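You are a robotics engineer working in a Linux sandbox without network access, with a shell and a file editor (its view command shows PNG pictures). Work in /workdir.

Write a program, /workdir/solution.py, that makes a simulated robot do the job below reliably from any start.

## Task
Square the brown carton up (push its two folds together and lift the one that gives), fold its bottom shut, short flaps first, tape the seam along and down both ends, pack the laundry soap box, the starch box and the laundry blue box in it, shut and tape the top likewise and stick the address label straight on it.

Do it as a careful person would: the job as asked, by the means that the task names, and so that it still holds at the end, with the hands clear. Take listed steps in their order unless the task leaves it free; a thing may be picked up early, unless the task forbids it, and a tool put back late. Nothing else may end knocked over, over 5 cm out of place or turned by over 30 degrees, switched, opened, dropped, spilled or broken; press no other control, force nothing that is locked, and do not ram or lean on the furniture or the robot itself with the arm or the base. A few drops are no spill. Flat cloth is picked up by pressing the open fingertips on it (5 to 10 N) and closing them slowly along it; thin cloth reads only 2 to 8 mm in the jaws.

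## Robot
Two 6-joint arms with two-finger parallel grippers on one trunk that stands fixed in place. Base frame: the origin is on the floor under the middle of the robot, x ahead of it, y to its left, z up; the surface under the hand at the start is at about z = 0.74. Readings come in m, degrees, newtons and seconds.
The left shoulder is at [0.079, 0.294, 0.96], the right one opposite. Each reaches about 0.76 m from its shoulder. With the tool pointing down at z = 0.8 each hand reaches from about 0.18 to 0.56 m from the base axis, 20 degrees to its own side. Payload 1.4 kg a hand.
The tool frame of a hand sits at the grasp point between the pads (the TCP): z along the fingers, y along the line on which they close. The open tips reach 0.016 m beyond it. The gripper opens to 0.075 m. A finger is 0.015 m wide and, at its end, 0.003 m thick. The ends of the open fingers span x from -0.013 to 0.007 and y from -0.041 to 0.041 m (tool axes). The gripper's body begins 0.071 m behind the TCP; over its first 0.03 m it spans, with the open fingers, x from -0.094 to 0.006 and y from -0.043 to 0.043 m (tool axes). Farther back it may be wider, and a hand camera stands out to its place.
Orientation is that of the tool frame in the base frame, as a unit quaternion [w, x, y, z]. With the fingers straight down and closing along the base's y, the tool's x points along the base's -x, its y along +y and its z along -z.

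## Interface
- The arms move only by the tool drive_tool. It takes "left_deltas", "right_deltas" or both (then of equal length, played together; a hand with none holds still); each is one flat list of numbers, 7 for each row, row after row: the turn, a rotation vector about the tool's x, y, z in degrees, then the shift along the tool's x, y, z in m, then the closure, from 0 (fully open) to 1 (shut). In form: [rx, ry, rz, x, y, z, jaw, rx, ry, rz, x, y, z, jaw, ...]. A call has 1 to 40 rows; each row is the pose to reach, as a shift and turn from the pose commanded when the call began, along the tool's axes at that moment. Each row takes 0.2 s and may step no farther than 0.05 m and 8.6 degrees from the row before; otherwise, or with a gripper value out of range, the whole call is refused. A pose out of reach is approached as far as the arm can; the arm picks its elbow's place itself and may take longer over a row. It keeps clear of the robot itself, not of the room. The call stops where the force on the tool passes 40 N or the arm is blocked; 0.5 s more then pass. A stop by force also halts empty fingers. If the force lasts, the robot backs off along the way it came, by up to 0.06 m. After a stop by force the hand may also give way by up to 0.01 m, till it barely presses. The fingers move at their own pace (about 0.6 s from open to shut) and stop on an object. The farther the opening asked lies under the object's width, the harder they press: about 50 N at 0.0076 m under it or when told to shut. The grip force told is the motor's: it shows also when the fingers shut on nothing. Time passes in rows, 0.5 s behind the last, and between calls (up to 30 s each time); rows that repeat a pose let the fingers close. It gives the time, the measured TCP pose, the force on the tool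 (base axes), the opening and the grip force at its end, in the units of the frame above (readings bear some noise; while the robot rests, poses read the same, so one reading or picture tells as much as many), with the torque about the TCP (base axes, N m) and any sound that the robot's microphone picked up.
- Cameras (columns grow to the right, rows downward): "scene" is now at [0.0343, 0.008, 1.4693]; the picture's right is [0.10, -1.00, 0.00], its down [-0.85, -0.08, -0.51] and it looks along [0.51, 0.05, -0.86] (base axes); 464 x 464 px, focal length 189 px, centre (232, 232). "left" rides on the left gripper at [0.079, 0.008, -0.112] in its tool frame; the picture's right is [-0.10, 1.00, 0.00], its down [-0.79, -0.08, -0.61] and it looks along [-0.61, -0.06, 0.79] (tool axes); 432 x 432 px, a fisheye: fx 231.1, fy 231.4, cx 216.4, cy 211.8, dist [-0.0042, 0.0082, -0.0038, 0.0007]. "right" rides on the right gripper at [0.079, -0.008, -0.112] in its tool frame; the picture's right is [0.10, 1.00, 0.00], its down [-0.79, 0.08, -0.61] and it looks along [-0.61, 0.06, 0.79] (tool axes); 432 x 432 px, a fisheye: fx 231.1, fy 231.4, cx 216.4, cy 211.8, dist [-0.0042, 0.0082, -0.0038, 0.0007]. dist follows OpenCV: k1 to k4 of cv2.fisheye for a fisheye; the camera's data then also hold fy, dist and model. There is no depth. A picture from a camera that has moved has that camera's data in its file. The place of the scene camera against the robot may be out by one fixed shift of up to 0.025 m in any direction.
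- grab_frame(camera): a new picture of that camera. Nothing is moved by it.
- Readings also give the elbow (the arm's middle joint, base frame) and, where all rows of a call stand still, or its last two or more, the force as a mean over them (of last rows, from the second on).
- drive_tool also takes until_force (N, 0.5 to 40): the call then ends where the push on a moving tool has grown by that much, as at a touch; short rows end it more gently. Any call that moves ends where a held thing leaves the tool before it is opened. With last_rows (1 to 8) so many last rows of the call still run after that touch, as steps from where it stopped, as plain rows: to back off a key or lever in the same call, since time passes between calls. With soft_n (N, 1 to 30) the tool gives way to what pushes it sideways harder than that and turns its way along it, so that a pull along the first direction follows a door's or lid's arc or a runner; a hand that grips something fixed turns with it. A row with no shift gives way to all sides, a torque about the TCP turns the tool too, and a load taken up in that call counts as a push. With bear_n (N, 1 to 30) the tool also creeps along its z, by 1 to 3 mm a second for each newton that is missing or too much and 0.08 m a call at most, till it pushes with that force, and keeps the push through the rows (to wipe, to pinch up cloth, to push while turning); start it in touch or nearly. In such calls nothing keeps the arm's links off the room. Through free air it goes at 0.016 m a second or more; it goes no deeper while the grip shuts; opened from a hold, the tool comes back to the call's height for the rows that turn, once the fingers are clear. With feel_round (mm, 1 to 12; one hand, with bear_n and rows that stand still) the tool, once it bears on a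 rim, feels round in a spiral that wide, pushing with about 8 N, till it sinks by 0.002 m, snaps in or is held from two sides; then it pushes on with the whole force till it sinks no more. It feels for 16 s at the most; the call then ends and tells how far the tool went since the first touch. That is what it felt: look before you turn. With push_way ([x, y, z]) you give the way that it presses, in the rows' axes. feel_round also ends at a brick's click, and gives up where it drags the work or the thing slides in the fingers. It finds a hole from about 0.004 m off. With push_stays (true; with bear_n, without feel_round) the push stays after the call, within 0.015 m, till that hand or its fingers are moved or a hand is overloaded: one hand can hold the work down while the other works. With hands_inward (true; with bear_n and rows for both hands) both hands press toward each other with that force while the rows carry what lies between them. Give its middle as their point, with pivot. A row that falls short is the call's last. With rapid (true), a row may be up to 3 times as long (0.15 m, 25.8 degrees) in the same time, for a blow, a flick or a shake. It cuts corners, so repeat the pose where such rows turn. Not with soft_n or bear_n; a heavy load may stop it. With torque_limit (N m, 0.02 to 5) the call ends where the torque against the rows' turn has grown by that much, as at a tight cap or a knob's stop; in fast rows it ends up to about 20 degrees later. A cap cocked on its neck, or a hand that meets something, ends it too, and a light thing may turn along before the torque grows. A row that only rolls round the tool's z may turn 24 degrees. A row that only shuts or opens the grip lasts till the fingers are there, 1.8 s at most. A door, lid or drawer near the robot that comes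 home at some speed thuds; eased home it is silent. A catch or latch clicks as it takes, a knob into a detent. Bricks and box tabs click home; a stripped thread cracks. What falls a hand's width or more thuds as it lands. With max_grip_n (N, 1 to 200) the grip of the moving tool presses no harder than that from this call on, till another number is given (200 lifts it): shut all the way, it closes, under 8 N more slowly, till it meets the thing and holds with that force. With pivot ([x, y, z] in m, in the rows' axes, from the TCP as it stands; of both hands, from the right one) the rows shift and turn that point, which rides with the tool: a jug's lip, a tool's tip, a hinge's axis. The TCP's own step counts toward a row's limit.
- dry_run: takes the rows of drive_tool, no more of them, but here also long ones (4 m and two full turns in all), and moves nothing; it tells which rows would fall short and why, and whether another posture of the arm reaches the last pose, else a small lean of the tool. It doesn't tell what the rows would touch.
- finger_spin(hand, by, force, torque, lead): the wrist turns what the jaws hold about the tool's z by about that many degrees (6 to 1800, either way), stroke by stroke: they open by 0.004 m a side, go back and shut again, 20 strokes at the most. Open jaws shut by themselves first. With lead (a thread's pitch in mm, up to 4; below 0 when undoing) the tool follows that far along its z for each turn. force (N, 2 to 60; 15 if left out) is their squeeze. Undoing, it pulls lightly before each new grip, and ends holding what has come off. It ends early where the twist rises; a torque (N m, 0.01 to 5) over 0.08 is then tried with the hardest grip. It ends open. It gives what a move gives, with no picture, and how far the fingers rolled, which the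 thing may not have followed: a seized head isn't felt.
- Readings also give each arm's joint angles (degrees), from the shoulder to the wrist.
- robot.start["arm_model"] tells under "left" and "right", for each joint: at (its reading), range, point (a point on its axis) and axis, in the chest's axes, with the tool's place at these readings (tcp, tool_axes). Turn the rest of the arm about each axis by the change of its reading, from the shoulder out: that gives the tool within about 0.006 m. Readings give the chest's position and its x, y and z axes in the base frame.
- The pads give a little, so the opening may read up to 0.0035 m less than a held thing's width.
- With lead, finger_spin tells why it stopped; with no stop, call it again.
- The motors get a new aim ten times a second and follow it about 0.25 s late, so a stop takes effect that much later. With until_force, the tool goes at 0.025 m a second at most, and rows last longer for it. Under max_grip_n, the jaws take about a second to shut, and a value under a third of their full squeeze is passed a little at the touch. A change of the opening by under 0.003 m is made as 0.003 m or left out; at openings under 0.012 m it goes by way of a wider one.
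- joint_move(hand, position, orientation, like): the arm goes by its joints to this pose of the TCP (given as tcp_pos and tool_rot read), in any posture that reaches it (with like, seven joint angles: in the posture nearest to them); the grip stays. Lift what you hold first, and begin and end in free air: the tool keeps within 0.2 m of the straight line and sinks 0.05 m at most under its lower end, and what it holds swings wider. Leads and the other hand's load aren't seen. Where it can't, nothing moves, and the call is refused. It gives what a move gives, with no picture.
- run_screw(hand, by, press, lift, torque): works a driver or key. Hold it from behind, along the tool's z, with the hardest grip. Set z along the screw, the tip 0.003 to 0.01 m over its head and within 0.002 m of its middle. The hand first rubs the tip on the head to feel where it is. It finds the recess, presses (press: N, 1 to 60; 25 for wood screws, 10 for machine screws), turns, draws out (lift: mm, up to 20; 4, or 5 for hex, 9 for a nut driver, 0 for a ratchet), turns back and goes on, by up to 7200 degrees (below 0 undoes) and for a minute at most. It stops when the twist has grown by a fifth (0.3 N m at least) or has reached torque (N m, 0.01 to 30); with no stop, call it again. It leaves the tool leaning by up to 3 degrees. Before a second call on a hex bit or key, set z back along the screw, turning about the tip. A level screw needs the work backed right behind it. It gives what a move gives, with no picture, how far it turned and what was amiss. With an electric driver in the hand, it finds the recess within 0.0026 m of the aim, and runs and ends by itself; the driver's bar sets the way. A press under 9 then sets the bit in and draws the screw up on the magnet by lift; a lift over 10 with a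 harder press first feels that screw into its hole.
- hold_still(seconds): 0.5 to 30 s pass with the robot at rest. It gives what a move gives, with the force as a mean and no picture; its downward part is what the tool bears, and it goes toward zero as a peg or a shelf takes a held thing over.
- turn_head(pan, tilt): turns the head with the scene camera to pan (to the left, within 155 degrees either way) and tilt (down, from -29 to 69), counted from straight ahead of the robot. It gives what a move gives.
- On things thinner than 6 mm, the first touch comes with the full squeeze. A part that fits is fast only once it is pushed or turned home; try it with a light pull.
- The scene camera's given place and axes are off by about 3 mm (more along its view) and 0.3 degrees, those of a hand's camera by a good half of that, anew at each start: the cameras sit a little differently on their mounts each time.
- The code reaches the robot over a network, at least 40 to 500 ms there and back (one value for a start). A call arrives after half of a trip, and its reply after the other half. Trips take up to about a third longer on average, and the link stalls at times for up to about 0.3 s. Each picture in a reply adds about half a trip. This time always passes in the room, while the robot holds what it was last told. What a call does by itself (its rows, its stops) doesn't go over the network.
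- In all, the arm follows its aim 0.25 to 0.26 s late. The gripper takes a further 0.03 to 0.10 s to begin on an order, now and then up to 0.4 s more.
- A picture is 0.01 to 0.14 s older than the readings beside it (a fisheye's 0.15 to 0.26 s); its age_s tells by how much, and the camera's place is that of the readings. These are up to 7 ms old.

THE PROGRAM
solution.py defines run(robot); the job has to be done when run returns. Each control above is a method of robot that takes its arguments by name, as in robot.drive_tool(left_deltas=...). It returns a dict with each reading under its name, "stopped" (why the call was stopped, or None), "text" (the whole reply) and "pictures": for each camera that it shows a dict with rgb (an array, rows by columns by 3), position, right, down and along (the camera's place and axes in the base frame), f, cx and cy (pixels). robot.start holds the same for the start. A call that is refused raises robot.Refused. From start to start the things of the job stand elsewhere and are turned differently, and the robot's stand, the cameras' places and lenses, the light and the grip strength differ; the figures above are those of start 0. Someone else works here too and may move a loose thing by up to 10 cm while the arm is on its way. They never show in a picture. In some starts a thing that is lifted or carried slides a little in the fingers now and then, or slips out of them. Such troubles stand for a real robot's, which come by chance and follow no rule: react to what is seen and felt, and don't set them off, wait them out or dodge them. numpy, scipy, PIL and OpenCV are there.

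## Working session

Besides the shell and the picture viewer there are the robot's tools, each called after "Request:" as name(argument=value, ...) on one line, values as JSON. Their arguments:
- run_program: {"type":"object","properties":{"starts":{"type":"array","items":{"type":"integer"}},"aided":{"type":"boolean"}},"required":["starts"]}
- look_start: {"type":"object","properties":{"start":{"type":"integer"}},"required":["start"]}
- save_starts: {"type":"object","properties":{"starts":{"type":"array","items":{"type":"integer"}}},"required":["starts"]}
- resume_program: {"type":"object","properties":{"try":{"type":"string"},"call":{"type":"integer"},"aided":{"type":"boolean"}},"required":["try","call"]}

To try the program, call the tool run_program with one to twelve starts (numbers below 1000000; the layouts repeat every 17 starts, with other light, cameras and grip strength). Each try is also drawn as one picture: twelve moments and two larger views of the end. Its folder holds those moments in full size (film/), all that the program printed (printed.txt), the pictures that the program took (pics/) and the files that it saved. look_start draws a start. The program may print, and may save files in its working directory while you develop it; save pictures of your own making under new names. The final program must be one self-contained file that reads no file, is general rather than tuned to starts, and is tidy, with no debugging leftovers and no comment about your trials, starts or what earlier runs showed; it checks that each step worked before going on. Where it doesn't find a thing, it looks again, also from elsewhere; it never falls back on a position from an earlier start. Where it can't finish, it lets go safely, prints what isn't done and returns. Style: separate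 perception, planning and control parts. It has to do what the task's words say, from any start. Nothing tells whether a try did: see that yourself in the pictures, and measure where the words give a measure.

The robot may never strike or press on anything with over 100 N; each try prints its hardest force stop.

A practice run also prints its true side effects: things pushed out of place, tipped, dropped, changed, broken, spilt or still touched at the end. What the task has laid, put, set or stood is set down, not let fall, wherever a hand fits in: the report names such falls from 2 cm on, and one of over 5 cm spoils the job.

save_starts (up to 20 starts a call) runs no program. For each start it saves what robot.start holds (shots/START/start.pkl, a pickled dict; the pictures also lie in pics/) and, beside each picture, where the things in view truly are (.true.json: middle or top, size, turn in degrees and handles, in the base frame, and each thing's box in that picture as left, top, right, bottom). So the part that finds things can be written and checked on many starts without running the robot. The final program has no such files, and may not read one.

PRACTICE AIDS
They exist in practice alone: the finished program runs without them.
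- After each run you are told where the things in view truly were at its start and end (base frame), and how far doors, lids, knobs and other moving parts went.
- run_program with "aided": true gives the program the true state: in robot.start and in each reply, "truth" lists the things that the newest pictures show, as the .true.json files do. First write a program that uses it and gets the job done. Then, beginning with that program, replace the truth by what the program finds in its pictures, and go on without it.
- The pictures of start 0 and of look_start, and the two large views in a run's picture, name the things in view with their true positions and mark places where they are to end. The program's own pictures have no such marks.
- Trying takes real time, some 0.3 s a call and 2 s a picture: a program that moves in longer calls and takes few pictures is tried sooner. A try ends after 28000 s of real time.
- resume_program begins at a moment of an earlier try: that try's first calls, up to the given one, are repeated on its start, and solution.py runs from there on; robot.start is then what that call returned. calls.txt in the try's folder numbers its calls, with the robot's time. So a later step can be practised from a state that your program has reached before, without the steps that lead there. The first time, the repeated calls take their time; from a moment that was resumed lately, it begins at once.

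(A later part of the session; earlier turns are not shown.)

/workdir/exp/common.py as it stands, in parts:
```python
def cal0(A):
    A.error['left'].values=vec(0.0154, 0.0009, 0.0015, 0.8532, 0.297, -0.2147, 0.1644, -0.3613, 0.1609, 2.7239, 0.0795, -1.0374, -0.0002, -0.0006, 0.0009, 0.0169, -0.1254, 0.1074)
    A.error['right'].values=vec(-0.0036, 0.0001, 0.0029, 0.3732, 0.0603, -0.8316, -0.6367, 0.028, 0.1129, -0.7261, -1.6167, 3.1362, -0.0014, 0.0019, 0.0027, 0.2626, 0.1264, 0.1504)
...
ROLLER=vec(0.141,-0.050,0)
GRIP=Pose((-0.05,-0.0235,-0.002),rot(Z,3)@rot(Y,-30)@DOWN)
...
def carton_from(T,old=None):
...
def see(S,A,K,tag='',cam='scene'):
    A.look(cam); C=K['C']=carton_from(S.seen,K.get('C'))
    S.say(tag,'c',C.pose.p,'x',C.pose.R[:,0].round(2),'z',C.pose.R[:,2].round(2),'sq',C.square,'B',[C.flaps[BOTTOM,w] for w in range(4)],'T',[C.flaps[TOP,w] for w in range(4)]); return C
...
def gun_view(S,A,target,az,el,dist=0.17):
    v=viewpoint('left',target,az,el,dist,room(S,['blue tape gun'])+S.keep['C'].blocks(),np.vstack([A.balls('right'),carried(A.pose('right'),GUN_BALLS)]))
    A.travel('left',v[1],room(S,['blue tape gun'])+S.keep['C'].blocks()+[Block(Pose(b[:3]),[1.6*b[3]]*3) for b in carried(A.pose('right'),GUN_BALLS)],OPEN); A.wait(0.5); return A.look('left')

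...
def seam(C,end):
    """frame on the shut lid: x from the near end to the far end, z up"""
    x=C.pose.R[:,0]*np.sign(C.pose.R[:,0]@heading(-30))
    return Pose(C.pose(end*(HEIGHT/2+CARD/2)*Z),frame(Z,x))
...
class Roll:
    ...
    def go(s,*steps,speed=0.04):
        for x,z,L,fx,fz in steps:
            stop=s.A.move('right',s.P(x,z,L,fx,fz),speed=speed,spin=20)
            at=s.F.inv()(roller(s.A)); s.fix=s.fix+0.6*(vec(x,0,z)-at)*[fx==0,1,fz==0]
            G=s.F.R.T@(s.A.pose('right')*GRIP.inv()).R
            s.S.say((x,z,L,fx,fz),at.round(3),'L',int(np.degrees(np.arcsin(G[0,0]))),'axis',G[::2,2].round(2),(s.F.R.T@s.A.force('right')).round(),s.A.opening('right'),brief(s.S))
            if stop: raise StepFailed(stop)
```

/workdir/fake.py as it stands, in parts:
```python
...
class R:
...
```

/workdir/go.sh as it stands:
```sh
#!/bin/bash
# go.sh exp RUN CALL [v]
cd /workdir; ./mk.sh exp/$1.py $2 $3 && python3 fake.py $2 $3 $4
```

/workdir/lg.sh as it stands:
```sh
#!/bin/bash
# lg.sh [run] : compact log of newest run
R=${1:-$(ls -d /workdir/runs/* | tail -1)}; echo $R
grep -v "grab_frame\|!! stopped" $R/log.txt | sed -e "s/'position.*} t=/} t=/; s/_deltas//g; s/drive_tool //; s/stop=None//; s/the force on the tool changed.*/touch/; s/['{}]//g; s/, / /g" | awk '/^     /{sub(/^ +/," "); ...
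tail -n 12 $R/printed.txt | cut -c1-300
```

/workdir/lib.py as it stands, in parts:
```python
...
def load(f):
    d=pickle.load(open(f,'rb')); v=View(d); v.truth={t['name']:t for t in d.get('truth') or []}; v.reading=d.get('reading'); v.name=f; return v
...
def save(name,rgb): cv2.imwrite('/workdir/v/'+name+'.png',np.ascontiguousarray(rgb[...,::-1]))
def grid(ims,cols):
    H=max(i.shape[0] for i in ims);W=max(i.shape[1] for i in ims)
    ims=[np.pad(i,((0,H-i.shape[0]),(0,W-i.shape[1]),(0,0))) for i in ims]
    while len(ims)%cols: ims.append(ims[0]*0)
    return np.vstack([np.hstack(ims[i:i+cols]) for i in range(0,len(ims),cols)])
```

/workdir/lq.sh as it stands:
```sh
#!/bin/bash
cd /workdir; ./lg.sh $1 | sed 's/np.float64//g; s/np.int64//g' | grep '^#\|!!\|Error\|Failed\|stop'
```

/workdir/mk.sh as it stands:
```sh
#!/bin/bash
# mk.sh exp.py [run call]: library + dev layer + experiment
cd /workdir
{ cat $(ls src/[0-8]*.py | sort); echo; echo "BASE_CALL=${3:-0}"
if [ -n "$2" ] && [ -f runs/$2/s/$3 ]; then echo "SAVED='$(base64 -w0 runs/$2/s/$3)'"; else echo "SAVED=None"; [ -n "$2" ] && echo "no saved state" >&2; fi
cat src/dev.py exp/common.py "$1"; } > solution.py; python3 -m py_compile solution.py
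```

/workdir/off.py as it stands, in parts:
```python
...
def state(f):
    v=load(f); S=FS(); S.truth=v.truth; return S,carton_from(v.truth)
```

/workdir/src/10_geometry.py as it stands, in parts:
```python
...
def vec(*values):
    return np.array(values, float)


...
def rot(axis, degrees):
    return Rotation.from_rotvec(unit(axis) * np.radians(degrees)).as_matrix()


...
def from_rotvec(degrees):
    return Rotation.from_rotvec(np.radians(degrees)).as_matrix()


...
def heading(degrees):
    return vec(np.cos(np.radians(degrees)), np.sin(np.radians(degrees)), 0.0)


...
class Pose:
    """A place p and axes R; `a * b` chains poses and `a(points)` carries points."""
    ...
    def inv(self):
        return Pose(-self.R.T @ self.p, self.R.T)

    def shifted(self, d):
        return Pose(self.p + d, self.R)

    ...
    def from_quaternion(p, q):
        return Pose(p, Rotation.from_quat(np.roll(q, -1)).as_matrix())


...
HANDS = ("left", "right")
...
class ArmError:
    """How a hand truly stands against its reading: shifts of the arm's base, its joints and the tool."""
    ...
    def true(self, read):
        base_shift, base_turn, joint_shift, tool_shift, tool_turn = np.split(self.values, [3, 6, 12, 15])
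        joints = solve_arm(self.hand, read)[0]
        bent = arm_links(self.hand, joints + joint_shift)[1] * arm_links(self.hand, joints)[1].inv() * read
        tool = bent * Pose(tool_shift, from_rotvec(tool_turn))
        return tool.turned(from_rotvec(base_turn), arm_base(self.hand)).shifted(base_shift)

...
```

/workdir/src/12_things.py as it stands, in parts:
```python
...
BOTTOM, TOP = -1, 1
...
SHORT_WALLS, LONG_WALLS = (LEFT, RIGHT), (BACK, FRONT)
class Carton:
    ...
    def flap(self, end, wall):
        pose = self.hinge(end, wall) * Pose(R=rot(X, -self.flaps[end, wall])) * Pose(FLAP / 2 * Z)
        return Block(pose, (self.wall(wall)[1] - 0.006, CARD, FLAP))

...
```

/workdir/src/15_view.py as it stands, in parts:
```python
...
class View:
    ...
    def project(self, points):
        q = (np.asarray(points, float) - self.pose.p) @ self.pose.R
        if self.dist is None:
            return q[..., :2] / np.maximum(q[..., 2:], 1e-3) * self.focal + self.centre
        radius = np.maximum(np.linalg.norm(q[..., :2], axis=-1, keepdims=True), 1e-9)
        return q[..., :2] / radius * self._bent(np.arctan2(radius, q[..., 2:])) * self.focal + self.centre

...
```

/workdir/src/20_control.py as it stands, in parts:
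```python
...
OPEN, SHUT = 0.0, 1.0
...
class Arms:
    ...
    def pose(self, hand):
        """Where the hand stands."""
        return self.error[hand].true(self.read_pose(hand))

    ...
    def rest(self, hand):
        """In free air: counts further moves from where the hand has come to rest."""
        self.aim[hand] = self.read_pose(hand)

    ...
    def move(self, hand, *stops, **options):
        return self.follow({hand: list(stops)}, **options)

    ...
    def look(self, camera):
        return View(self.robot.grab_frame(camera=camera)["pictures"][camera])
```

```bash
cd /workdir; cat exp/e37.py; echo ----; cat exp/e36.py; echo ---; cat fake.py; echo ---; ./lg.sh runs/049_start0 | tail -40; cat t18.py; cat off.py; cat lib.py; cat mont.py
```

```text
def main(S,A,K):
    cal0(A); S.end='b'; C=K['C']; h='right'
    R=K['R']=Roll(S,A,seam(C,BOTTOM),K['off'])
    R.go((0.114,0.018,11,-1,0),(0.102,0.018,12,0,0),(0.09,0.016,13,0,0),(0.085,0.012,13,0,-5),(0.07,0.012,15,0,-8),(0.055,0.012,17,0,-10),(0.04,0.012,19,0,-10))
    A.look('scene'); A.look('left'); A.look('right')
----
def main(S,A,K):
    cal0(A); S.end='b'; C=K['C']; h='right'
    F=seam(C,BOTTOM); t=-F.R[:,0]
    Q=lambda x,z,L: gun_pose(F(vec(x,0,z)),L,t)
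    P=lambda x,z,L,fx,fz: pressing(h,Q(x,z,L),F.R@vec(fx,0,fz+5),F(vec(x,0,z)))
    A.travel(h,Q(0.13,-0.04,14),room(S,["blue tape gun"])+C.blocks(),load=GUN_BALLS)
    settle(A,h,Q(0.13,-0.04,12))
    off=K['off']=A.goal(h).p-P(0.13,-0.04,12,0,0).p
    def rep(tag): A.look('scene'); S.say(tag,F.inv()(roller(A)).round(3),'gun err',gun_true(S,A),A.force(h),brief(S))
    rep(off)
    for s in ((0.116,-0.04,10,-4,0),(0.116,-0.012,10,-4,0),(0.113,0.008,10,-3,-3),(0.10,0.012,12,0,-10),(0.07,0.012,15,0,-12),(0.04,0.012,20,0,-12)):
        A.move(h,P(*s).shifted(off),speed=0.03); rep(s)
    A.look('left')
---
"""kinematic dry run of solution.py: fake.py RUN CALL"""
import sys,glob,pickle,os,runpy,traceback,numpy as np
run,call=sys.argv[1],int(sys.argv[2])
fs=[f for f in sorted(glob.glob(f'/workdir/runs/{run}/k/*.pkl')) if int(os.path.basename(f)[:3])<=call]
pic=pickle.load(open(fs[-1],'rb')); truth={}
for f in fs:
    for t in pickle.load(open(f,'rb')).get('truth') or []: truth[t['name']]=t
os.makedirs('/tmp/fake',exist_ok=True); os.chdir('/tmp/fake')
G=runpy.run_path('/workdir/solution.py'); Pose=G['Pose']
class R:
    class Refused(Exception): pass
    def __init__(s):
        s.start=dict(pic['reading'],truth=list(truth.values()),pictures={},text='',stopped=None); s.now=dict(s.start); s.n=0
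        s.aim={h:Pose.from_quaternion(s.now[h+'_tcp_pos'],s.now[h+'_tool_rot']) for h in G['HANDS']}
    def drive_tool(s,**k):
        s.n+=1
        for h in G['HANDS']:
            if h+'_deltas' in k:
                rows=np.reshape(k[h+'_deltas'],(-1,7)); P=[s.aim[h]*Pose(r[3:6],G['from_rotvec'](r[:3])) for r in rows]
                m=G['reach_margin'](h,*P)
                if m<3: print('  call',s.n,h,'margin',round(m,1),G['solve_arm'](h,min(P,key=lambda p:G['reach_margin'](h,p)))[0].round())
                for a,b in zip([s.aim[h]]+P,P):
                    d=a.gap(b)
                    if d[0]>0.05 or d[1]>8.6: print('  call',s.n,'row too long',d)
                s.aim[h]=P[-1]; s.now[h+'_tcp_pos']=list(P[-1].p); s.now[h+'_tool_rot']=P[-1].quaternion(); s.now[h+'_opening']=max(0.075*(1-rows[-1,6]),0.003)
        return dict(s.now)
    def hold_still(s,**k): return dict(s.now)
    def turn_head(s,**k): return dict(s.now)
    def grab_frame(s,camera): return dict(s.now,pictures={camera:pic})
try: G['run'](R())
except Exception: print(''.join(traceback.format_exc().splitlines(True)[-7:])[:900])
if len(sys.argv)>3: os.system("grep '^#' log.txt | cut -c1-200")
---
runs/049_start0

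190 right: 3 t=288.4  R p=[0.567 -0.1632 1.1079] F=[4.5 -1.4 -4.0] o=0.0217
# (0.114 0.018 11 -1 0) [0.111 0.001 0.012] L 9 axis [-0.   -0.01] [ 5. -1. -4.] 0.0217 bbf=90 fbf=90 rbf=90 [0.485 -0.087 0.859]
191 right: 2 t=289.6  R p=[0.5516 -0.1612 1.112] F=[5.9 -1.8 -1.2] o=0.0217
# (0.102 0.018 12 0 0) [0.102 0.001 0.017] L 11 axis [-0.   -0.01] [ 6. -1. -1.] 0.0217 bbf=90 fbf=90 rbf=90 [0.485 -0.087 0.859]
192 right: 2 t=290.7  R p=[0.5374 -0.1594 1.1116] F=[4.7 -1.1 -2.5] o=0.0217
# (0.09 0.016 13 0 0) [0.09  0.001 0.016] L 12 axis [-0.   -0.01] [ 5. -0. -2.] 0.0217 bbf=90 fbf=90 rbf=90 [0.485 -0.087 0.859]
193 right: 3 t=292.1  R p=[0.5342 -0.1589 1.1059] F=[2.9 -1.3 3.1] o=0.0217
# (0.085 0.012 13 0 -5) [ 0.088 -0.001  0.011] L 12 axis [-0.   -0.01] [ 3. -1.  3.] 0.0217 bbf=90 fbf=90 rbf=90 [0.485 -0.087 0.859]
194 right: 4 t=293.8  R p=[0.5134 -0.155 1.1031] F=[4.0 -0.9 4.8] o=0.0217
# (0.07 0.012 15 0 -8) [0.079 0.    0.01 ] L 16 axis [ 0. -0.] [ 4. -0.  5.] 0.0217 bbf=90 fbf=90 rbf=90 [0.485 -0.086 0.859]
195 right: 4 t=295.4  R p=[0.4887 -0.1513 1.1009] F=[3.0 -0.5 6.0] o=0.0217
# (0.055 0.012 17 0 -10) [ 0.061 -0.001  0.009] L 18 axis [0. 0.] [3. 0. 6.] 0.0217 bbf=90 fbf=90 rbf=90 [0.485 -0.086 0.859]
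196 right: 4 t=296.9  R p=[0.4643 -0.1468 1.0991] F=[2.8 -0.1 5.1] o=0.0217
# (0.04 0.012 19 0 -10) [ 0.042 -0.     0.009] L 20 axis [ 0.01 -0.  ] [3. 0. 5.] 0.0217 bbf=90 fbf=90 rbf=90 [0.485 -0.086 0.859]
from off import *
S,C=state(sorted(glob.glob('runs/045_start0/k/*scene.pkl'))[-1]); end=BOTTOM
def GP(centre,lean,travel,G):
    R=rot(np.cross(Z,travel),lean)@np.column_stack([-Z,-travel,np.cross(Z,travel)]); return Pose(centre-R@ROLLER,R)*G
def stations(F): return [(F(vec(0.116,0,-0.045)),5),(F(vec(0.11,0,0.012)),10),(F(vec(0.03,0,0.012)),20),(F(vec(-0.1,0,0.012)),35),(F(vec(-0.116,0,0)),60),(F(vec(-0.116,0,-0.05)),65)]
for dz in (0,-0.069):
 for place,head in (((0.4687,-0.157),-11),((0.4687,-0.157),10),((0.4687,-0.157),-30),((0.42,-0.1),-11),((0.42,-0.1),-50),((0.42,-0.1),-90)):
  D=placed(C,C.pose.turned(rot(Z,head+11))); D.pose.p[:2]=place; D.pose.p[2]+=dz; F=seam(D,end); s=''
  for beta in (0,20,40,55):
    G=Pose((-0.05,-0.0235,-0.002),rot(Z,3)@rot(Y,-beta)@DOWN)
    P=[GP(c,L,-F.R[:,0],G) for c,L in stations(F)]; sol=[solve_arm('right',p) for p in P]
    s+=f" b{beta}:"+','.join(str(int(x[1])) for x in sol)+'/'+str(int(1000*min(clearance(arm_balls('right',x[0],hand_balls(0.02)),room(S)[:4]) for x in sol)))
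  print(dz,place,head,s)
from lib import *
import sys,base64,io,zlib
BASE_CALL=0;SAVED=None
exec(open('/workdir/src/dev.py').read()); exec(open('/workdir/exp/common.py').read())
class FS: pass
def state(f):
    v=load(f); S=FS(); S.truth=v.truth; return S,carton_from(v.truth)
import glob,pickle
for f in sorted(glob.glob('/workdir/src/[0-8]*.py')): exec(open(f).read())
np.set_printoptions(precision=4,suppress=True,linewidth=200)
def load(f):
    d=pickle.load(open(f,'rb')); v=View(d); v.truth={t['name']:t for t in d.get('truth') or []}; v.reading=d.get('reading'); v.name=f; return v
def rectify(v,origin,ax,ay,w,h,res=0.001):
    gx,gy=np.meshgrid(np.arange(-w/2,w/2,res)+res/2,np.arange(-h/2,h/2,res)+res/2)
    P=origin+gx[...,None]*ax+gy[...,None]*ay
    u=v.project(P).astype(np.float32)
    return cv2.remap(v.rgb,u[...,0],u[...,1],cv2.INTER_CUBIC)
def save(name,rgb): cv2.imwrite('/workdir/v/'+name+'.png',np.ascontiguousarray(rgb[...,::-1]))
def grid(ims,cols):
    H=max(i.shape[0] for i in ims);W=max(i.shape[1] for i in ims)
    ims=[np.pad(i,((0,H-i.shape[0]),(0,W-i.shape[1]),(0,0))) for i in ims]
    while len(ims)%cols: ims.append(ims[0]*0)
    return np.vstack([np.hstack(ims[i:i+cols]) for i in range(0,len(ims),cols)])
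import sys,cv2,numpy as np,os
# mont.py out cols scale files...
out,cols,s=sys.argv[1],int(sys.argv[2]),float(sys.argv[3]); ims=[]
for f in sys.argv[4:]:
    crop=None
    if '@' in f: f,c=f.split('@'); crop=list(map(int,c.split(',')))
    im=cv2.imread(f)
    if crop: im=im[crop[1]:crop[3],crop[0]:crop[2]]
    im=cv2.resize(im,None,fx=s,fy=s,interpolation=cv2.INTER_CUBIC if s>=1 else cv2.INTER_AREA)
    cv2.putText(im,os.path.basename(f)[:-4],(4,14),0,0.45,(0,255,255),1); ims.append(im)
H=max(i.shape[0] for i in ims);W=max(i.shape[1] for i in ims)
ims=[np.pad(i,((0,H-i.shape[0]),(0,W-i.shape[1]),(0,0))) for i in ims]
while len(ims)%cols: ims.append(ims[0]*0)
cv2.imwrite(out,np.vstack([np.hstack(ims[i:i+cols]) for i in range(0,len(ims),cols)]))
```

View /workdir/start0/pics/000_scene.png

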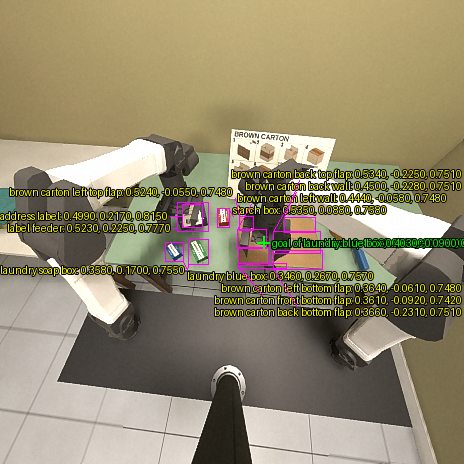

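```bash
cd /workdir; cat > exp/e38.py <<'E'
def main(S,A,K):
    cal0(A); S.end='b'; C=K['C']; h='right'; R=K['R']; F=R.F
    G=A.pose('left'); A.move('left',G.shifted(0.02*Z),(G.shifted(0.06*Z)*Pose(-0.02*Z),OPEN),speed=0.05); A.rest('left'); see(S,A,K)
    gun_view(S,A,F(vec(0.06,0,0)),90,35,0.15); see(S,A,K)
    R.go((0.02,0.012,22,0,-10),(0.0,0.012,24,0,-10),(-0.02,0.012,26,0,-10))
    A.look('left'); see(S,A,K)
E
./go.sh e38 049_start0 199 v
```

```text
#  c [ 0.4687 -0.1564  0.859 ] x [ 0.98 -0.19  0.  ] z [-0. -0. -1.] sq 87.2 B [90.1, 90.3, 90.2, 90.4] T [0.0, 0.7, 0.2, 1.0]
#  c [ 0.4687 -0.1564  0.859 ] x [ 0.98 -0.19  0.  ] z [-0. -0. -1.] sq 87.2 B [90.1, 90.3, 90.2, 90.4] T [0.0, 0.7, 0.2, 1.0]
# (0.02, 0.012, 22, 0, -10) [ 0.019 -0.001  0.006] L 23 axis [ 0.01 -0.  ] [3. 0. 5.] 0.003 bbf=90 fbf=90 lbf=90 rbf=90 [0.485, -0.086, 0.859]
# (0.0, 0.012, 24, 0, -10) [-0.002 -0.001  0.003] L 24 axis [ 0.01 -0.01] [3. 0. 5.] 0.003 bbf=90 fbf=90 lbf=90 rbf=90 [0.485, -0.086, 0.859]
# (-0.02, 0.012, 26, 0, -10) [-0.022 -0.001  0.001] L 26 axis [ 0.   -0.01] [3. 0. 5.] 0.003 bbf=90 fbf=90 lbf=90 rbf=90 [0.485, -0.086, 0.859]
#  c [ 0.4687 -0.1564  0.859 ] x [ 0.98 -0.19  0.  ] z [-0. -0. -1.] sq 87.2 B [90.1, 90.3, 90.2, 90.4] T [0.0, 0.7, 0.2, 1.0]
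```

Request:
resume_program(try="049_start0", call=199, aided=true)

```text
start 0: the program ran to its end; ended at 318 s after 11 calls; force stops 0; side effects: order gun is still touched; picture: runs/050_start0/film.png
truly, at the start (base frame, m): brown carton middle [0.445, -0.088, 0.742], turned -88.0 degrees; laundry soap box middle [0.358, 0.17, 0.755], turned -145.0 degrees; brown carton inside top [0.403, -0.09, 0.813], turned -88.0 degrees; starch box middle [0.535, 0.088, 0.758], turned -168.0 degrees; laundry blue box middle [0.346, 0.267, 0.757], turned 44.0 degrees; address label middle [0.499, 0.217, 0.815], turned -71.0 degrees; brown carton left bottom flap middle [0.364, -0.061, 0.748], turned to 0.0 degrees (shut 90.0, open 0.0); label feeder middle [0.523, 0.225, 0.777], turned -71.0 degrees; brown carton front bottom flap middle [0.361, -0.092, 0.742], turned to 0.0 degrees (shut 90.0, open 0.0); brown carton left wall middle [0.444, -0.058, 0.748], turned to 2.0 degrees (shut 90.0, open 0.0); brown carton back bottom flap middle [0.366, -0.231, 0.751], turned to 0.0 degrees (shut 90.0, open 0.0); brown carton back wall middle [0.45, -0.228, 0.751], turned to 178.0 degrees (shut 90.0, open 0.0); brown carton left top flap middle [0.524, -0.055, 0.748], turned to 0.0 degrees (shut 90.0, open 0.0); brown carton front top flap middle [0.529, -0.085, 0.742], turned to 0.0 degrees (shut 90.0, open 0.0); brown carton back top flap middle [0.534, -0.225, 0.751], turned to 0.0 degrees (shut 90.0, open 0.0)
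truly, at the end (base frame, m): brown carton middle [0.485, -0.088, 0.859], turned 169.0 degrees; laundry soap box middle [0.358, 0.17, 0.755], turned -145.0 degrees; brown carton inside top [0.472, -0.158, 0.901], turned 169.0 degrees; starch box middle [0.535, 0.088, 0.758], turned -168.0 degrees; laundry blue box middle [0.346, 0.267, 0.757], turned 44.0 degrees; address label middle [0.499, 0.217, 0.815], turned -71.0 degrees; blue tape gun middle [0.418, -0.144, 1.068], turned 0.0 degrees; brown carton front bottom flap middle [0.478, -0.123, 0.907], turned to 90.4 degrees (shut 90.0, open 0.0); brown carton left bottom flap middle [0.534, -0.168, 0.903], turned to 90.0 degrees (shut 90.0, open 0.0); brown carton back bottom flap middle [0.457, -0.2, 0.928], turned to 53.2 degrees (shut 90.0, open 0.0); brown carton right bottom flap middle [0.403, -0.147, 0.903], turned to 90.0 degrees (shut 90.0, open 0.0); brown carton front top flap middle [0.485, -0.088, 0.775], turned to 0.0 degrees (shut 90.0, open 0.0); brown carton back wall middle [0.452, -0.228, 0.859], turned to 92.8 degrees (shut 90.0, open 0.0); brown carton right wall middle [0.368, -0.139, 0.859], turned to 87.2 degrees (shut 90.0, open 0.0); brown carton right top flap middle [0.368, -0.139, 0.779], turned to 0.2 degrees (shut 90.0, open 0.0); leaflet middle [0.745, -0.131, 0.873], turned -93.0 degrees
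truly, parts that move: brown carton left bottom flap turns from 90 (shut) to 0 (open) degrees: 0 at the start, 0 to 90.1 on the way, 90 at the end; brown carton front bottom flap turns from 90 (shut) to 0 (open) degrees: 0 at the start, 0 to 90.4 on the way, 90.4 at the end; brown carton left wall turns from 90 (shut) to 0 (open) degrees: 2 at the start, 2 to 2 on the way, 2 at the end; brown carton back bottom flap turns from 90 (shut) to 0 (open) degrees: 0 at the start, 0 to 90.3 on the way, 53.2 at the end; brown carton back wall turns from 90 (shut) to 0 (open) degrees: 178 at the start, 92.8 to 178 on the way, 92.8 at the end; brown carton left top flap turns from 90 (shut) to 0 (open) degrees: 0 at the start, 0 to 0 on the way, 0 at the end; brown carton front top flap turns from 90 (shut) to 0 (open) degrees: 0 at the start, -0.8 to 1.1 on the way, 0 at the end; brown carton back top flap turns from 90 (shut) to 0 (open) degrees: 0 at the start, 0 to 0.9 on the way, 0.9 at the end
```

```bash
cd /workdir; ./lg.sh | cut -c1-230; R=runs/050_start0; ls $R/k; python3 mont.py v/a.png 2 1.6 $R/k/*left.png
```

```text
/workdir/runs/050_start0

200 left: 15 t=301.7  L p=[0.3792 -0.1483 0.9862] F=[0.5 -0.2 -1.6] o=0.0749
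#  c [ 0.4687 -0.1561  0.859 ] x [ 0.98 -0.18 -0.  ] z [-0.  0. -1.] sq 87.2 B [90.0 89.6 90.0 90.3] T [0.0 0.6 0.2 1.1]
202 left: 35 t=310.1  L p=[0.5283 -0.0752 0.9665] F=[3.2 -1.2 0.8] o=0.0749
203 hold_still seconds: 0.5 t=311.3  L p=[0.5276 -0.0754 0.9651] F=[-2.0 0.1 0.0] o=0.0749 R p=[0.4628 -0.1457 1.0996] F=[1.3 -1.0 4.0] o=0.0217
#  c [ 0.4686 -0.1569  0.859 ] x [ 0.98 -0.18  0.  ] z [ 0.  0. -1.] sq 87.2 B [90.0 88.4 90.0 90.3] T [0.0 0.6 0.2 0.8]
206 right: 4 t=313.6  R p=[0.4323 -0.141 1.0973] F=[2.5 -0.8 6.0] o=0.0217 !! heard: snap
# (0.02 0.012 22 0 -10) [0.018 0.001 0.01 ] L 23 axis [ 0.01 -0.  ] [ 3. -0.  6.] 0.0217 bbf=53 fbf=90 lbf=90 rbf=90 [0.485 -0.089 0.859]
207 right: 4 t=315.1  R p=[0.4075 -0.138 1.0953] F=[2.6 -1.2 5.3] o=0.0217
# (0.0 0.012 24 0 -10) [ 0.001 -0.001  0.01 ] L 25 axis [0.01 0.  ] [ 3. -1.  5.] 0.0217 bbf=53 fbf=90 lbf=90 rbf=90 [0.485 -0.088 0.859]
208 right: 4 t=316.7  R p=[0.3801 -0.1329 1.0925] F=[2.2 -2.4 5.1] o=0.0217
# (-0.02 0.012 26 0 -10) [-0.021 -0.001  0.01 ] L 27 axis [0. 0.] [ 3. -2.  5.] 0.0217 bbf=53 fbf=90 lbf=90 rbf=90 [0.485 -0.088 0.859]
#  c [ 0.4683 -0.1579  0.859 ] x [ 0.98 -0.18 -0.  ] z [ 0.  0. -1.] sq 87.2 B [90.0 53.2 90.0 90.4] T [0.0 0.6 0.2 0.0]
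201_scene.pkl
201_scene.png
204_left.pkl
204_left.png
205_scene.pkl
205_scene.png
209_left.pkl
209_left.png
210_scene.pkl
210_scene.png
```

View /workdir/v/a.png

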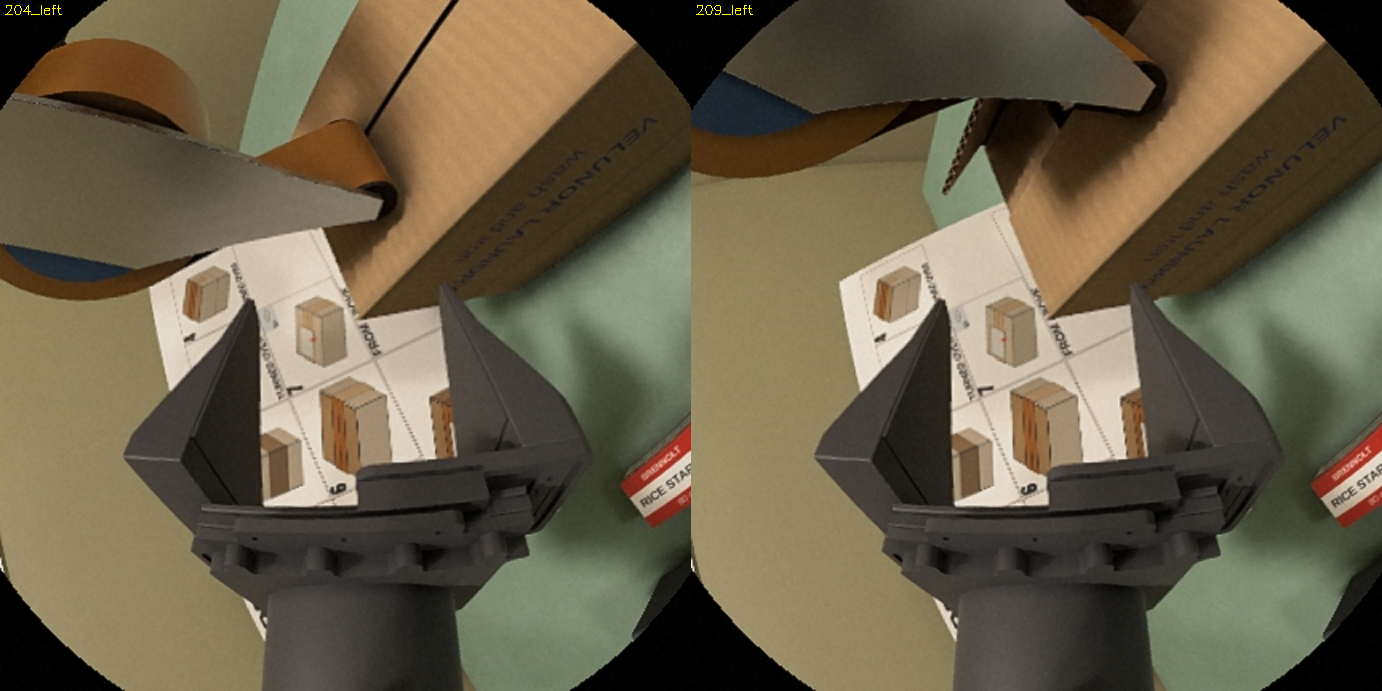

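```bash
cd /workdir; ./lq.sh runs/048_start0 | cut -c1-250; cat > t20.py <<'E'
from off import *
S,C=state('runs/050_start0/k/205_scene.pkl'); print(S.truth['blue tape gun'])
print(pickle.load(open('shots/0/start.pkl','rb')).keys())
class AA: error={h:ArmError(h) for h in HANDS}
cal0(AA)
ims=[]
for f in ('204','209'):
    v=load(f'runs/050_start0/k/{f}_left.pkl'); r=v.reading
    rd=Pose.from_quaternion(r['left_tcp_pos'],r['left_tool_rot']); v.pose=AA.error['left'].true(rd)*rd.inv()*v.pose
    C=carton_from(v.truth,C) or C
    im=cv2.resize(v.rgb,None,fx=2,fy=2,interpolation=cv2.INTER_CUBIC)
    def line(a,b,c):
        u=(v.project(np.linspace(a,b,20))+0.5)*2-0.5; cv2.polylines(im,[np.int32(u*16)],False,c,1,cv2.LINE_AA,4)
    for w in LONG_WALLS:
        b=C.flap(BOTTOM,w); q=[b.pose(b.half*s) for s in ((1,-1,1),(-1,-1,1),(-1,-1,-1),(1,-1,-1))]
        for i in range(4): line(q[i],q[i-1],(255,255,0))
    G=AA.error['right'].true(Pose.from_quaternion(r['right_tcp_pos'],r['right_tool_rot']))*GRIP.inv()
    for z in (-0.025,0.025):
        for a in range(0,360,20): line(G(ROLLER+0.012*heading(a)+z*Z),G(ROLLER+0.012*heading(a+20)+z*Z),(0,255,255))
    print(G.p, v.truth.get('blue tape gun',{}).get('centre'))
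    ims.append(im[:450,100:800])
save('a',grid(ims,2))
E
python3 t20.py
```

```text
# [ 0.0048  0.0006 -0.0064] [ 0.132 -0.006 -0.039] gun err [-0.008  0.004  0.001] [-6.1  1.1 -5.1] bbf=90 fbf=90 rbf=90 [0.485 -0.087 0.859]
184 right: 3 t=282.9  R p=[0.5745 -0.1636 1.0503] F=[-1.2 -0.7 -6.4] o=0.0217 !! heard: rip
# (0.116 -0.04 10 -4 0) [ 0.116 -0.    -0.046] gun err [-0.007  0.002  0.002] [-1.2 -0.7 -6.4] bbf=90 fbf=90 rbf=90 [0.485 -0.087 0.859]
# (0.116 -0.012 10 -4 0) [ 0.116 -0.001 -0.017] gun err [-0.006  0.003  0.001] [-1.6  0.1 -5.4] bbf=90 fbf=90 rbf=90 [0.485 -0.087 0.859]
# (0.113 0.008 10 -3 -3) [ 0.115 -0.004 -0.001] gun err [-0.007  0.004  0.002] [-1.   0.3 -4.7] bbf=90 fbf=90 rbf=90 [0.485 -0.087 0.859]
# (0.1 0.012 12 0 -10) [ 0.116 -0.025 -0.019] gun err [-0.008  0.004  0.001] [ 9.5 -1.7 -2.4] bbf=90 fbf=90 rbf=90 [0.485 -0.087 0.859]
# (0.07 0.012 15 0 -12) [ 0.11  -0.033 -0.017] gun err [-0.006  0.003  0.001] [ 3.8 -0.5 -5.6] bbf=90 fbf=90 rbf=90 [0.485 -0.087 0.859]
# (0.04 0.012 20 0 -12) [ 0.095 -0.042 -0.01 ] gun err [-0.006  0.002  0.001] [12.2 -3.3 -3.1] bbf=90 fbf=90 rbf=90 [0.48 -0.09 0.861] y
{'name': 'blue tape gun', 'centre': [0.497, -0.156, 1.071], 'size': [0.307, 0.125, 0.058], 'yaw': 5.0, 'tilt': 95, 'foot_top_z': [0.903, 1.238], 'handles': [[0.443, -0.156, 1.149]]}
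dict_keys(['stopped', 'text', 'time_s', 'left_tcp_pos', 'left_tool_rot', 'left_force', 'left_wrist_torque', 'left_opening', 'left_grip_force', 'left_joint angles', 'left_elbow', 'right_tcp_pos', 'right_tool_rot', 'right_force', 'right_wrist_torque', 'right_opening', 'right_grip_force', 'right_joint angles', 'right_elbow', 'chest position', 'chest axes', 'head pan, tilt', 'pictures', 'arm_model'])
[ 0.5056 -0.163   1.0678] [0.497, -0.156, 1.071]
[ 0.427  -0.1495  1.0667] [0.418, -0.144, 1.068]
```

View /workdir/v/a.png

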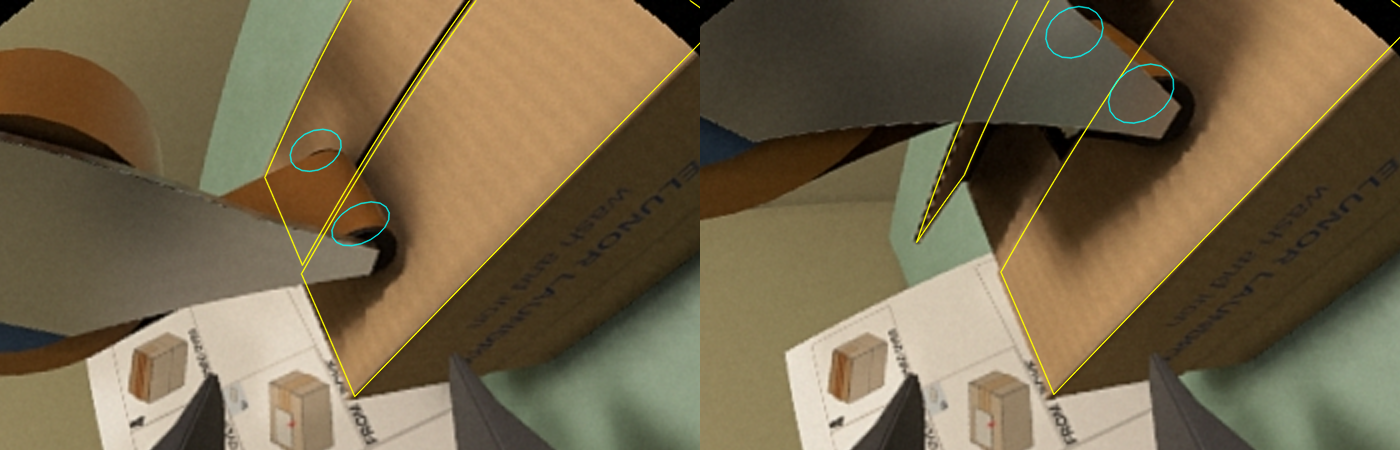

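```bash
cd /workdir; python3 mont.py v/a.png 3 1.3 runs/049_start0/k/*right.png runs/049_start0/k/*left.png runs/050_start0/k/210_scene.png@200,100,400,300; ls runs/049_start0/k runs/048_start0/k runs/046_start0/k runs/047_start0/k
```

```text
runs/046_start0/k:
172_scene.pkl
172_scene.png
174_right.pkl
174_right.png
180_right.pkl
180_right.png

runs/047_start0/k:

runs/048_start0/k:
183_scene.pkl
183_scene.png
185_scene.pkl
185_scene.png
187_scene.pkl
187_scene.png
189_scene.pkl
189_scene.png
191_scene.pkl
191_scene.png
193_scene.pkl
193_scene.png
195_scene.pkl
195_scene.png
196_left.pkl
196_left.png

runs/049_start0/k:
197_scene.pkl
197_scene.png
198_left.pkl
198_left.png
199_right.pkl
199_right.png
```

View /workdir/v/a.png

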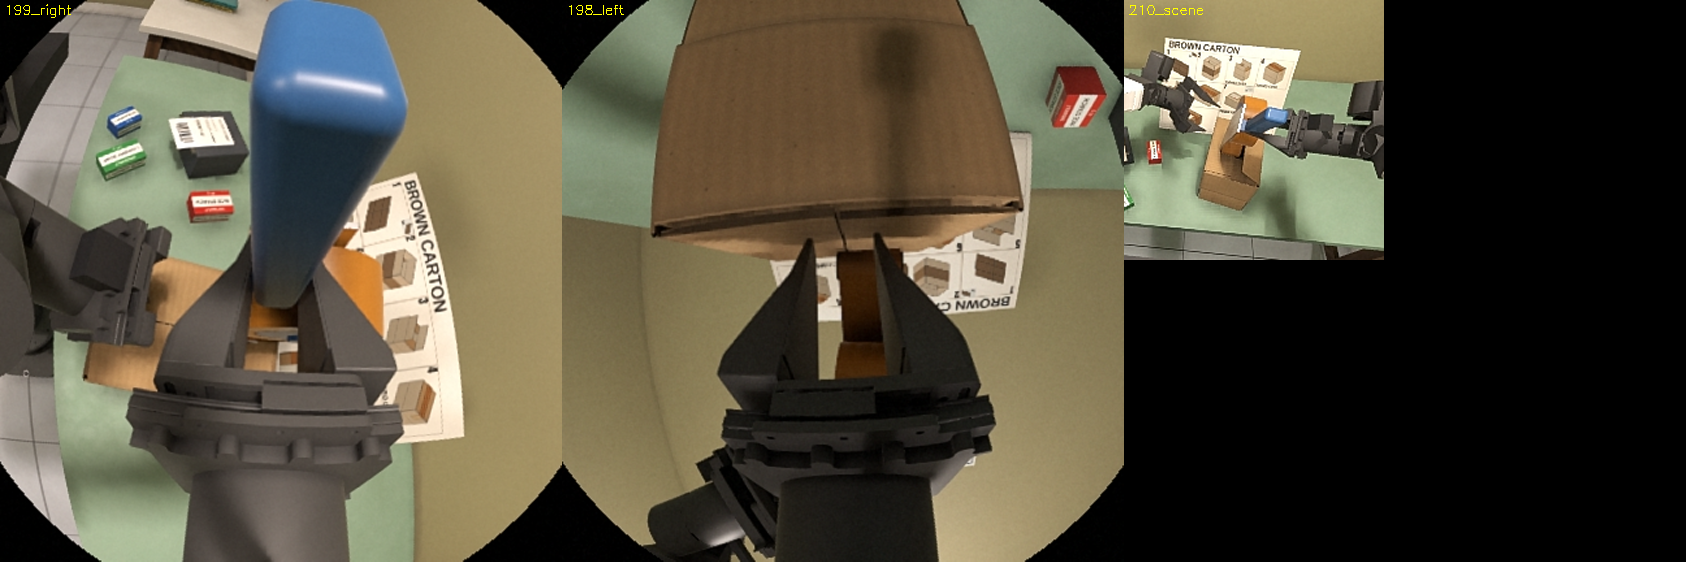

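```bash
cd /workdir; cat > t21.py <<'E'
from off import *
import json
for f in sorted(glob.glob('shots/*/pics/*scene.true.json'))[:6]:
    d=json.load(open(f)); d=d if isinstance(d,list) else d.get('things',d)
    for t in d:
        if 'gun' in t['name']: print(t['centre'],t['yaw'],t.get('tilt'),Pose(t['centre'],rot(Z,t['yaw'])).inv()(t['handles'][0]))
class AA: error={h:ArmError(h) for h in HANDS}
cal0(AA)
HANDLE=vec(-0.0915,-0.0255,-0.002)
def gun_truth(t,G):
    def res(w):
        R=from_rotvec(w)@G.R
        return np.r_[(R@HANDLE-np.subtract(t['handles'][0],t['centre']))*1000,np.degrees(np.arccos(R[2,2]))-t['tilt'],0.05*w]
    w=least_squares(res,np.zeros(3)).x; return Pose(t['centre'],from_rotvec(w)@G.R),w
C=None
for f in sorted(glob.glob('runs/04[689]_start0/k/*.pkl')+glob.glob('runs/050_start0/k/*.pkl')):
    v=load(f); r=v.reading; C=carton_from(v.truth,C) or C
    if 'blue tape gun' not in v.truth or 'tilt' not in v.truth['blue tape gun']: continue
    G=AA.error['right'].true(Pose.from_quaternion(r['right_tcp_pos'],r['right_tool_rot']))*GRIP.inv(); T,w=gun_truth(v.truth['blue tape gun'],G); F=seam(C,BOTTOM)
    print(f[5:8],f[-13:-4],F.inv()(G(ROLLER)).round(3),F.inv()(T(ROLLER)).round(3),(F.R.T@w).round(1),v.truth['blue tape gun']['tilt'],v.truth['blue tape gun']['yaw'],r['right_force'],r['right_wrist_torque'])
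E
python3 t21.py
```

```text
[0.488, -0.453, 0.769] 5.0 0 [-0.0928 -0.017   0.    ]
[0.488, -0.553, 0.769] 5.0 0 [-0.0928 -0.017   0.    ]
046 172_scene [ 0.058 -0.323 -0.053] [ 0.222 -0.311 -0.142] [  5.  -28.3   2.8] 0 5.0 [-0.3, 0.1, -0.4] [-0.03, -0.03, 0.02]
046 174_right [ 0.224 -0.297 -0.081] [ 0.222 -0.311 -0.142] [-0.6  0.5 -4.9] 0 5.0 [0.0, 0.6, 0.7] [0.04, 0.06, -0.03]
046 180_right [ 0.216 -0.298 -0.007] [ 0.213 -0.309 -0.009] [-1.8  0.7 -2.7] 3 8.0 [0.3, 0.1, -5.9] [-0.11, 0.27, -0.01]
048 183_scene [ 0.132 -0.006 -0.039] [ 0.116 -0.006 -0.037] [-0.4  3.   2.9] 88 -18.0 [-6.1, 1.1, -5.1] [0.07, 0.06, 0.0]
048 185_scene [ 0.116 -0.001 -0.046] [ 0.102 -0.004 -0.043] [-0.8  2.5  3.8] 89 -13.0 [-1.2, -0.7, -6.4] [-0.11, -0.58, -0.09]
048 187_scene [ 0.116 -0.001 -0.017] [ 0.104  0.    -0.014] [0.3 2.3 1.7] 90 -13.0 [-1.6, 0.1, -5.4] [-0.15, -0.53, -0.09]
048 189_scene [ 0.115 -0.004 -0.001] [ 0.101 -0.004  0.003] [-0.3  2.5  3.9] 89 -15.0 [-1.0, 0.3, -4.7] [-0.06, -0.45, -0.06]
048 191_scene [ 0.116 -0.025 -0.019] [ 0.101 -0.023 -0.017] [0.4 2.8 2.8] 85 -30.0 [9.5, -1.7, -2.4] [0.0, -0.35, 0.0]
048 193_scene [ 0.111 -0.033 -0.017] [ 0.101 -0.029 -0.016] [1.  1.3 0.8] 84 -27.0 [3.8, -0.5, -5.6] [-0.06, -0.99, 0.19]
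048 195_scene [ 0.108 -0.032 -0.012] [ 0.102 -0.028 -0.011] [ 1.1 -0.   1.3] 83 -27.0 [12.2, -3.3, -3.1] [-0.24, -1.26, 0.03]
048 /196_left [ 0.108 -0.032 -0.012] [ 0.102 -0.028 -0.011] [ 1.1 -0.   1.3] 83 -27.0 [12.2, -3.3, -3.1] [-0.24, -1.26, 0.03]
049 197_scene [ 0.043 -0.001  0.009] [0.027 0.017 0.013] [4.9 2.  4.1] 95 4.0 [2.8, -0.1, 5.1] [-0.08, -0.39, 0.0]
049 /198_left [ 0.043 -0.001  0.009] [0.027 0.017 0.013] [4.9 2.  4.1] 95 4.0 [2.8, -0.1, 5.1] [-0.08, -0.39, 0.0]
049 199_right [ 0.043 -0.001  0.009] [0.027 0.017 0.013] [4.9 2.  4.1] 95 4.0 [2.8, -0.1, 5.1] [-0.08, -0.39, 0.0]
050 201_scene [ 0.042 -0.     0.009] [0.026 0.017 0.013] [4.8 2.  5.1] 95 4.0 [2.0, -0.4, 6.4] [-0.11, -0.39, 0.02]
050 /204_left [0.04  0.002 0.009] [0.025 0.019 0.013] [4.6 1.8 4.9] 95 5.0 [1.3, -1.0, 4.0] [0.0, -0.35, 0.04]
050 205_scene [0.04  0.002 0.009] [0.025 0.019 0.013] [4.6 1.8 4.9] 95 5.0 [1.3, -1.0, 4.0] [0.0, -0.35, 0.04]
050 /209_left [-0.02  0.    0.01] [-0.035  0.019  0.011] [5.2 1.7 4.1] 95 0.0 [2.2, -2.4, 5.1] [-0.14, -0.44, 0.0]
050 210_scene [-0.02  0.    0.01] [-0.035  0.019  0.011] [5.2 1.7 4.1] 95 0.0 [2.2, -2.4, 5.1] [-0.14, -0.44, 0.0]
```

```bash
cd /workdir; python3 - <<'E'
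import cv2,numpy as np
a=cv2.imread('runs/046_start0/k/180_right.png');b=cv2.imread('runs/049_start0/k/199_right.png')
e=cv2.Canny(a,60,140)>0
c=b.copy(); c[e]=(0,255,255)
cv2.imwrite('v/a.png',cv2.resize(np.hstack([a,c]),None,fx=1.5,fy=1.5))
E
```

```text
(no output)
```

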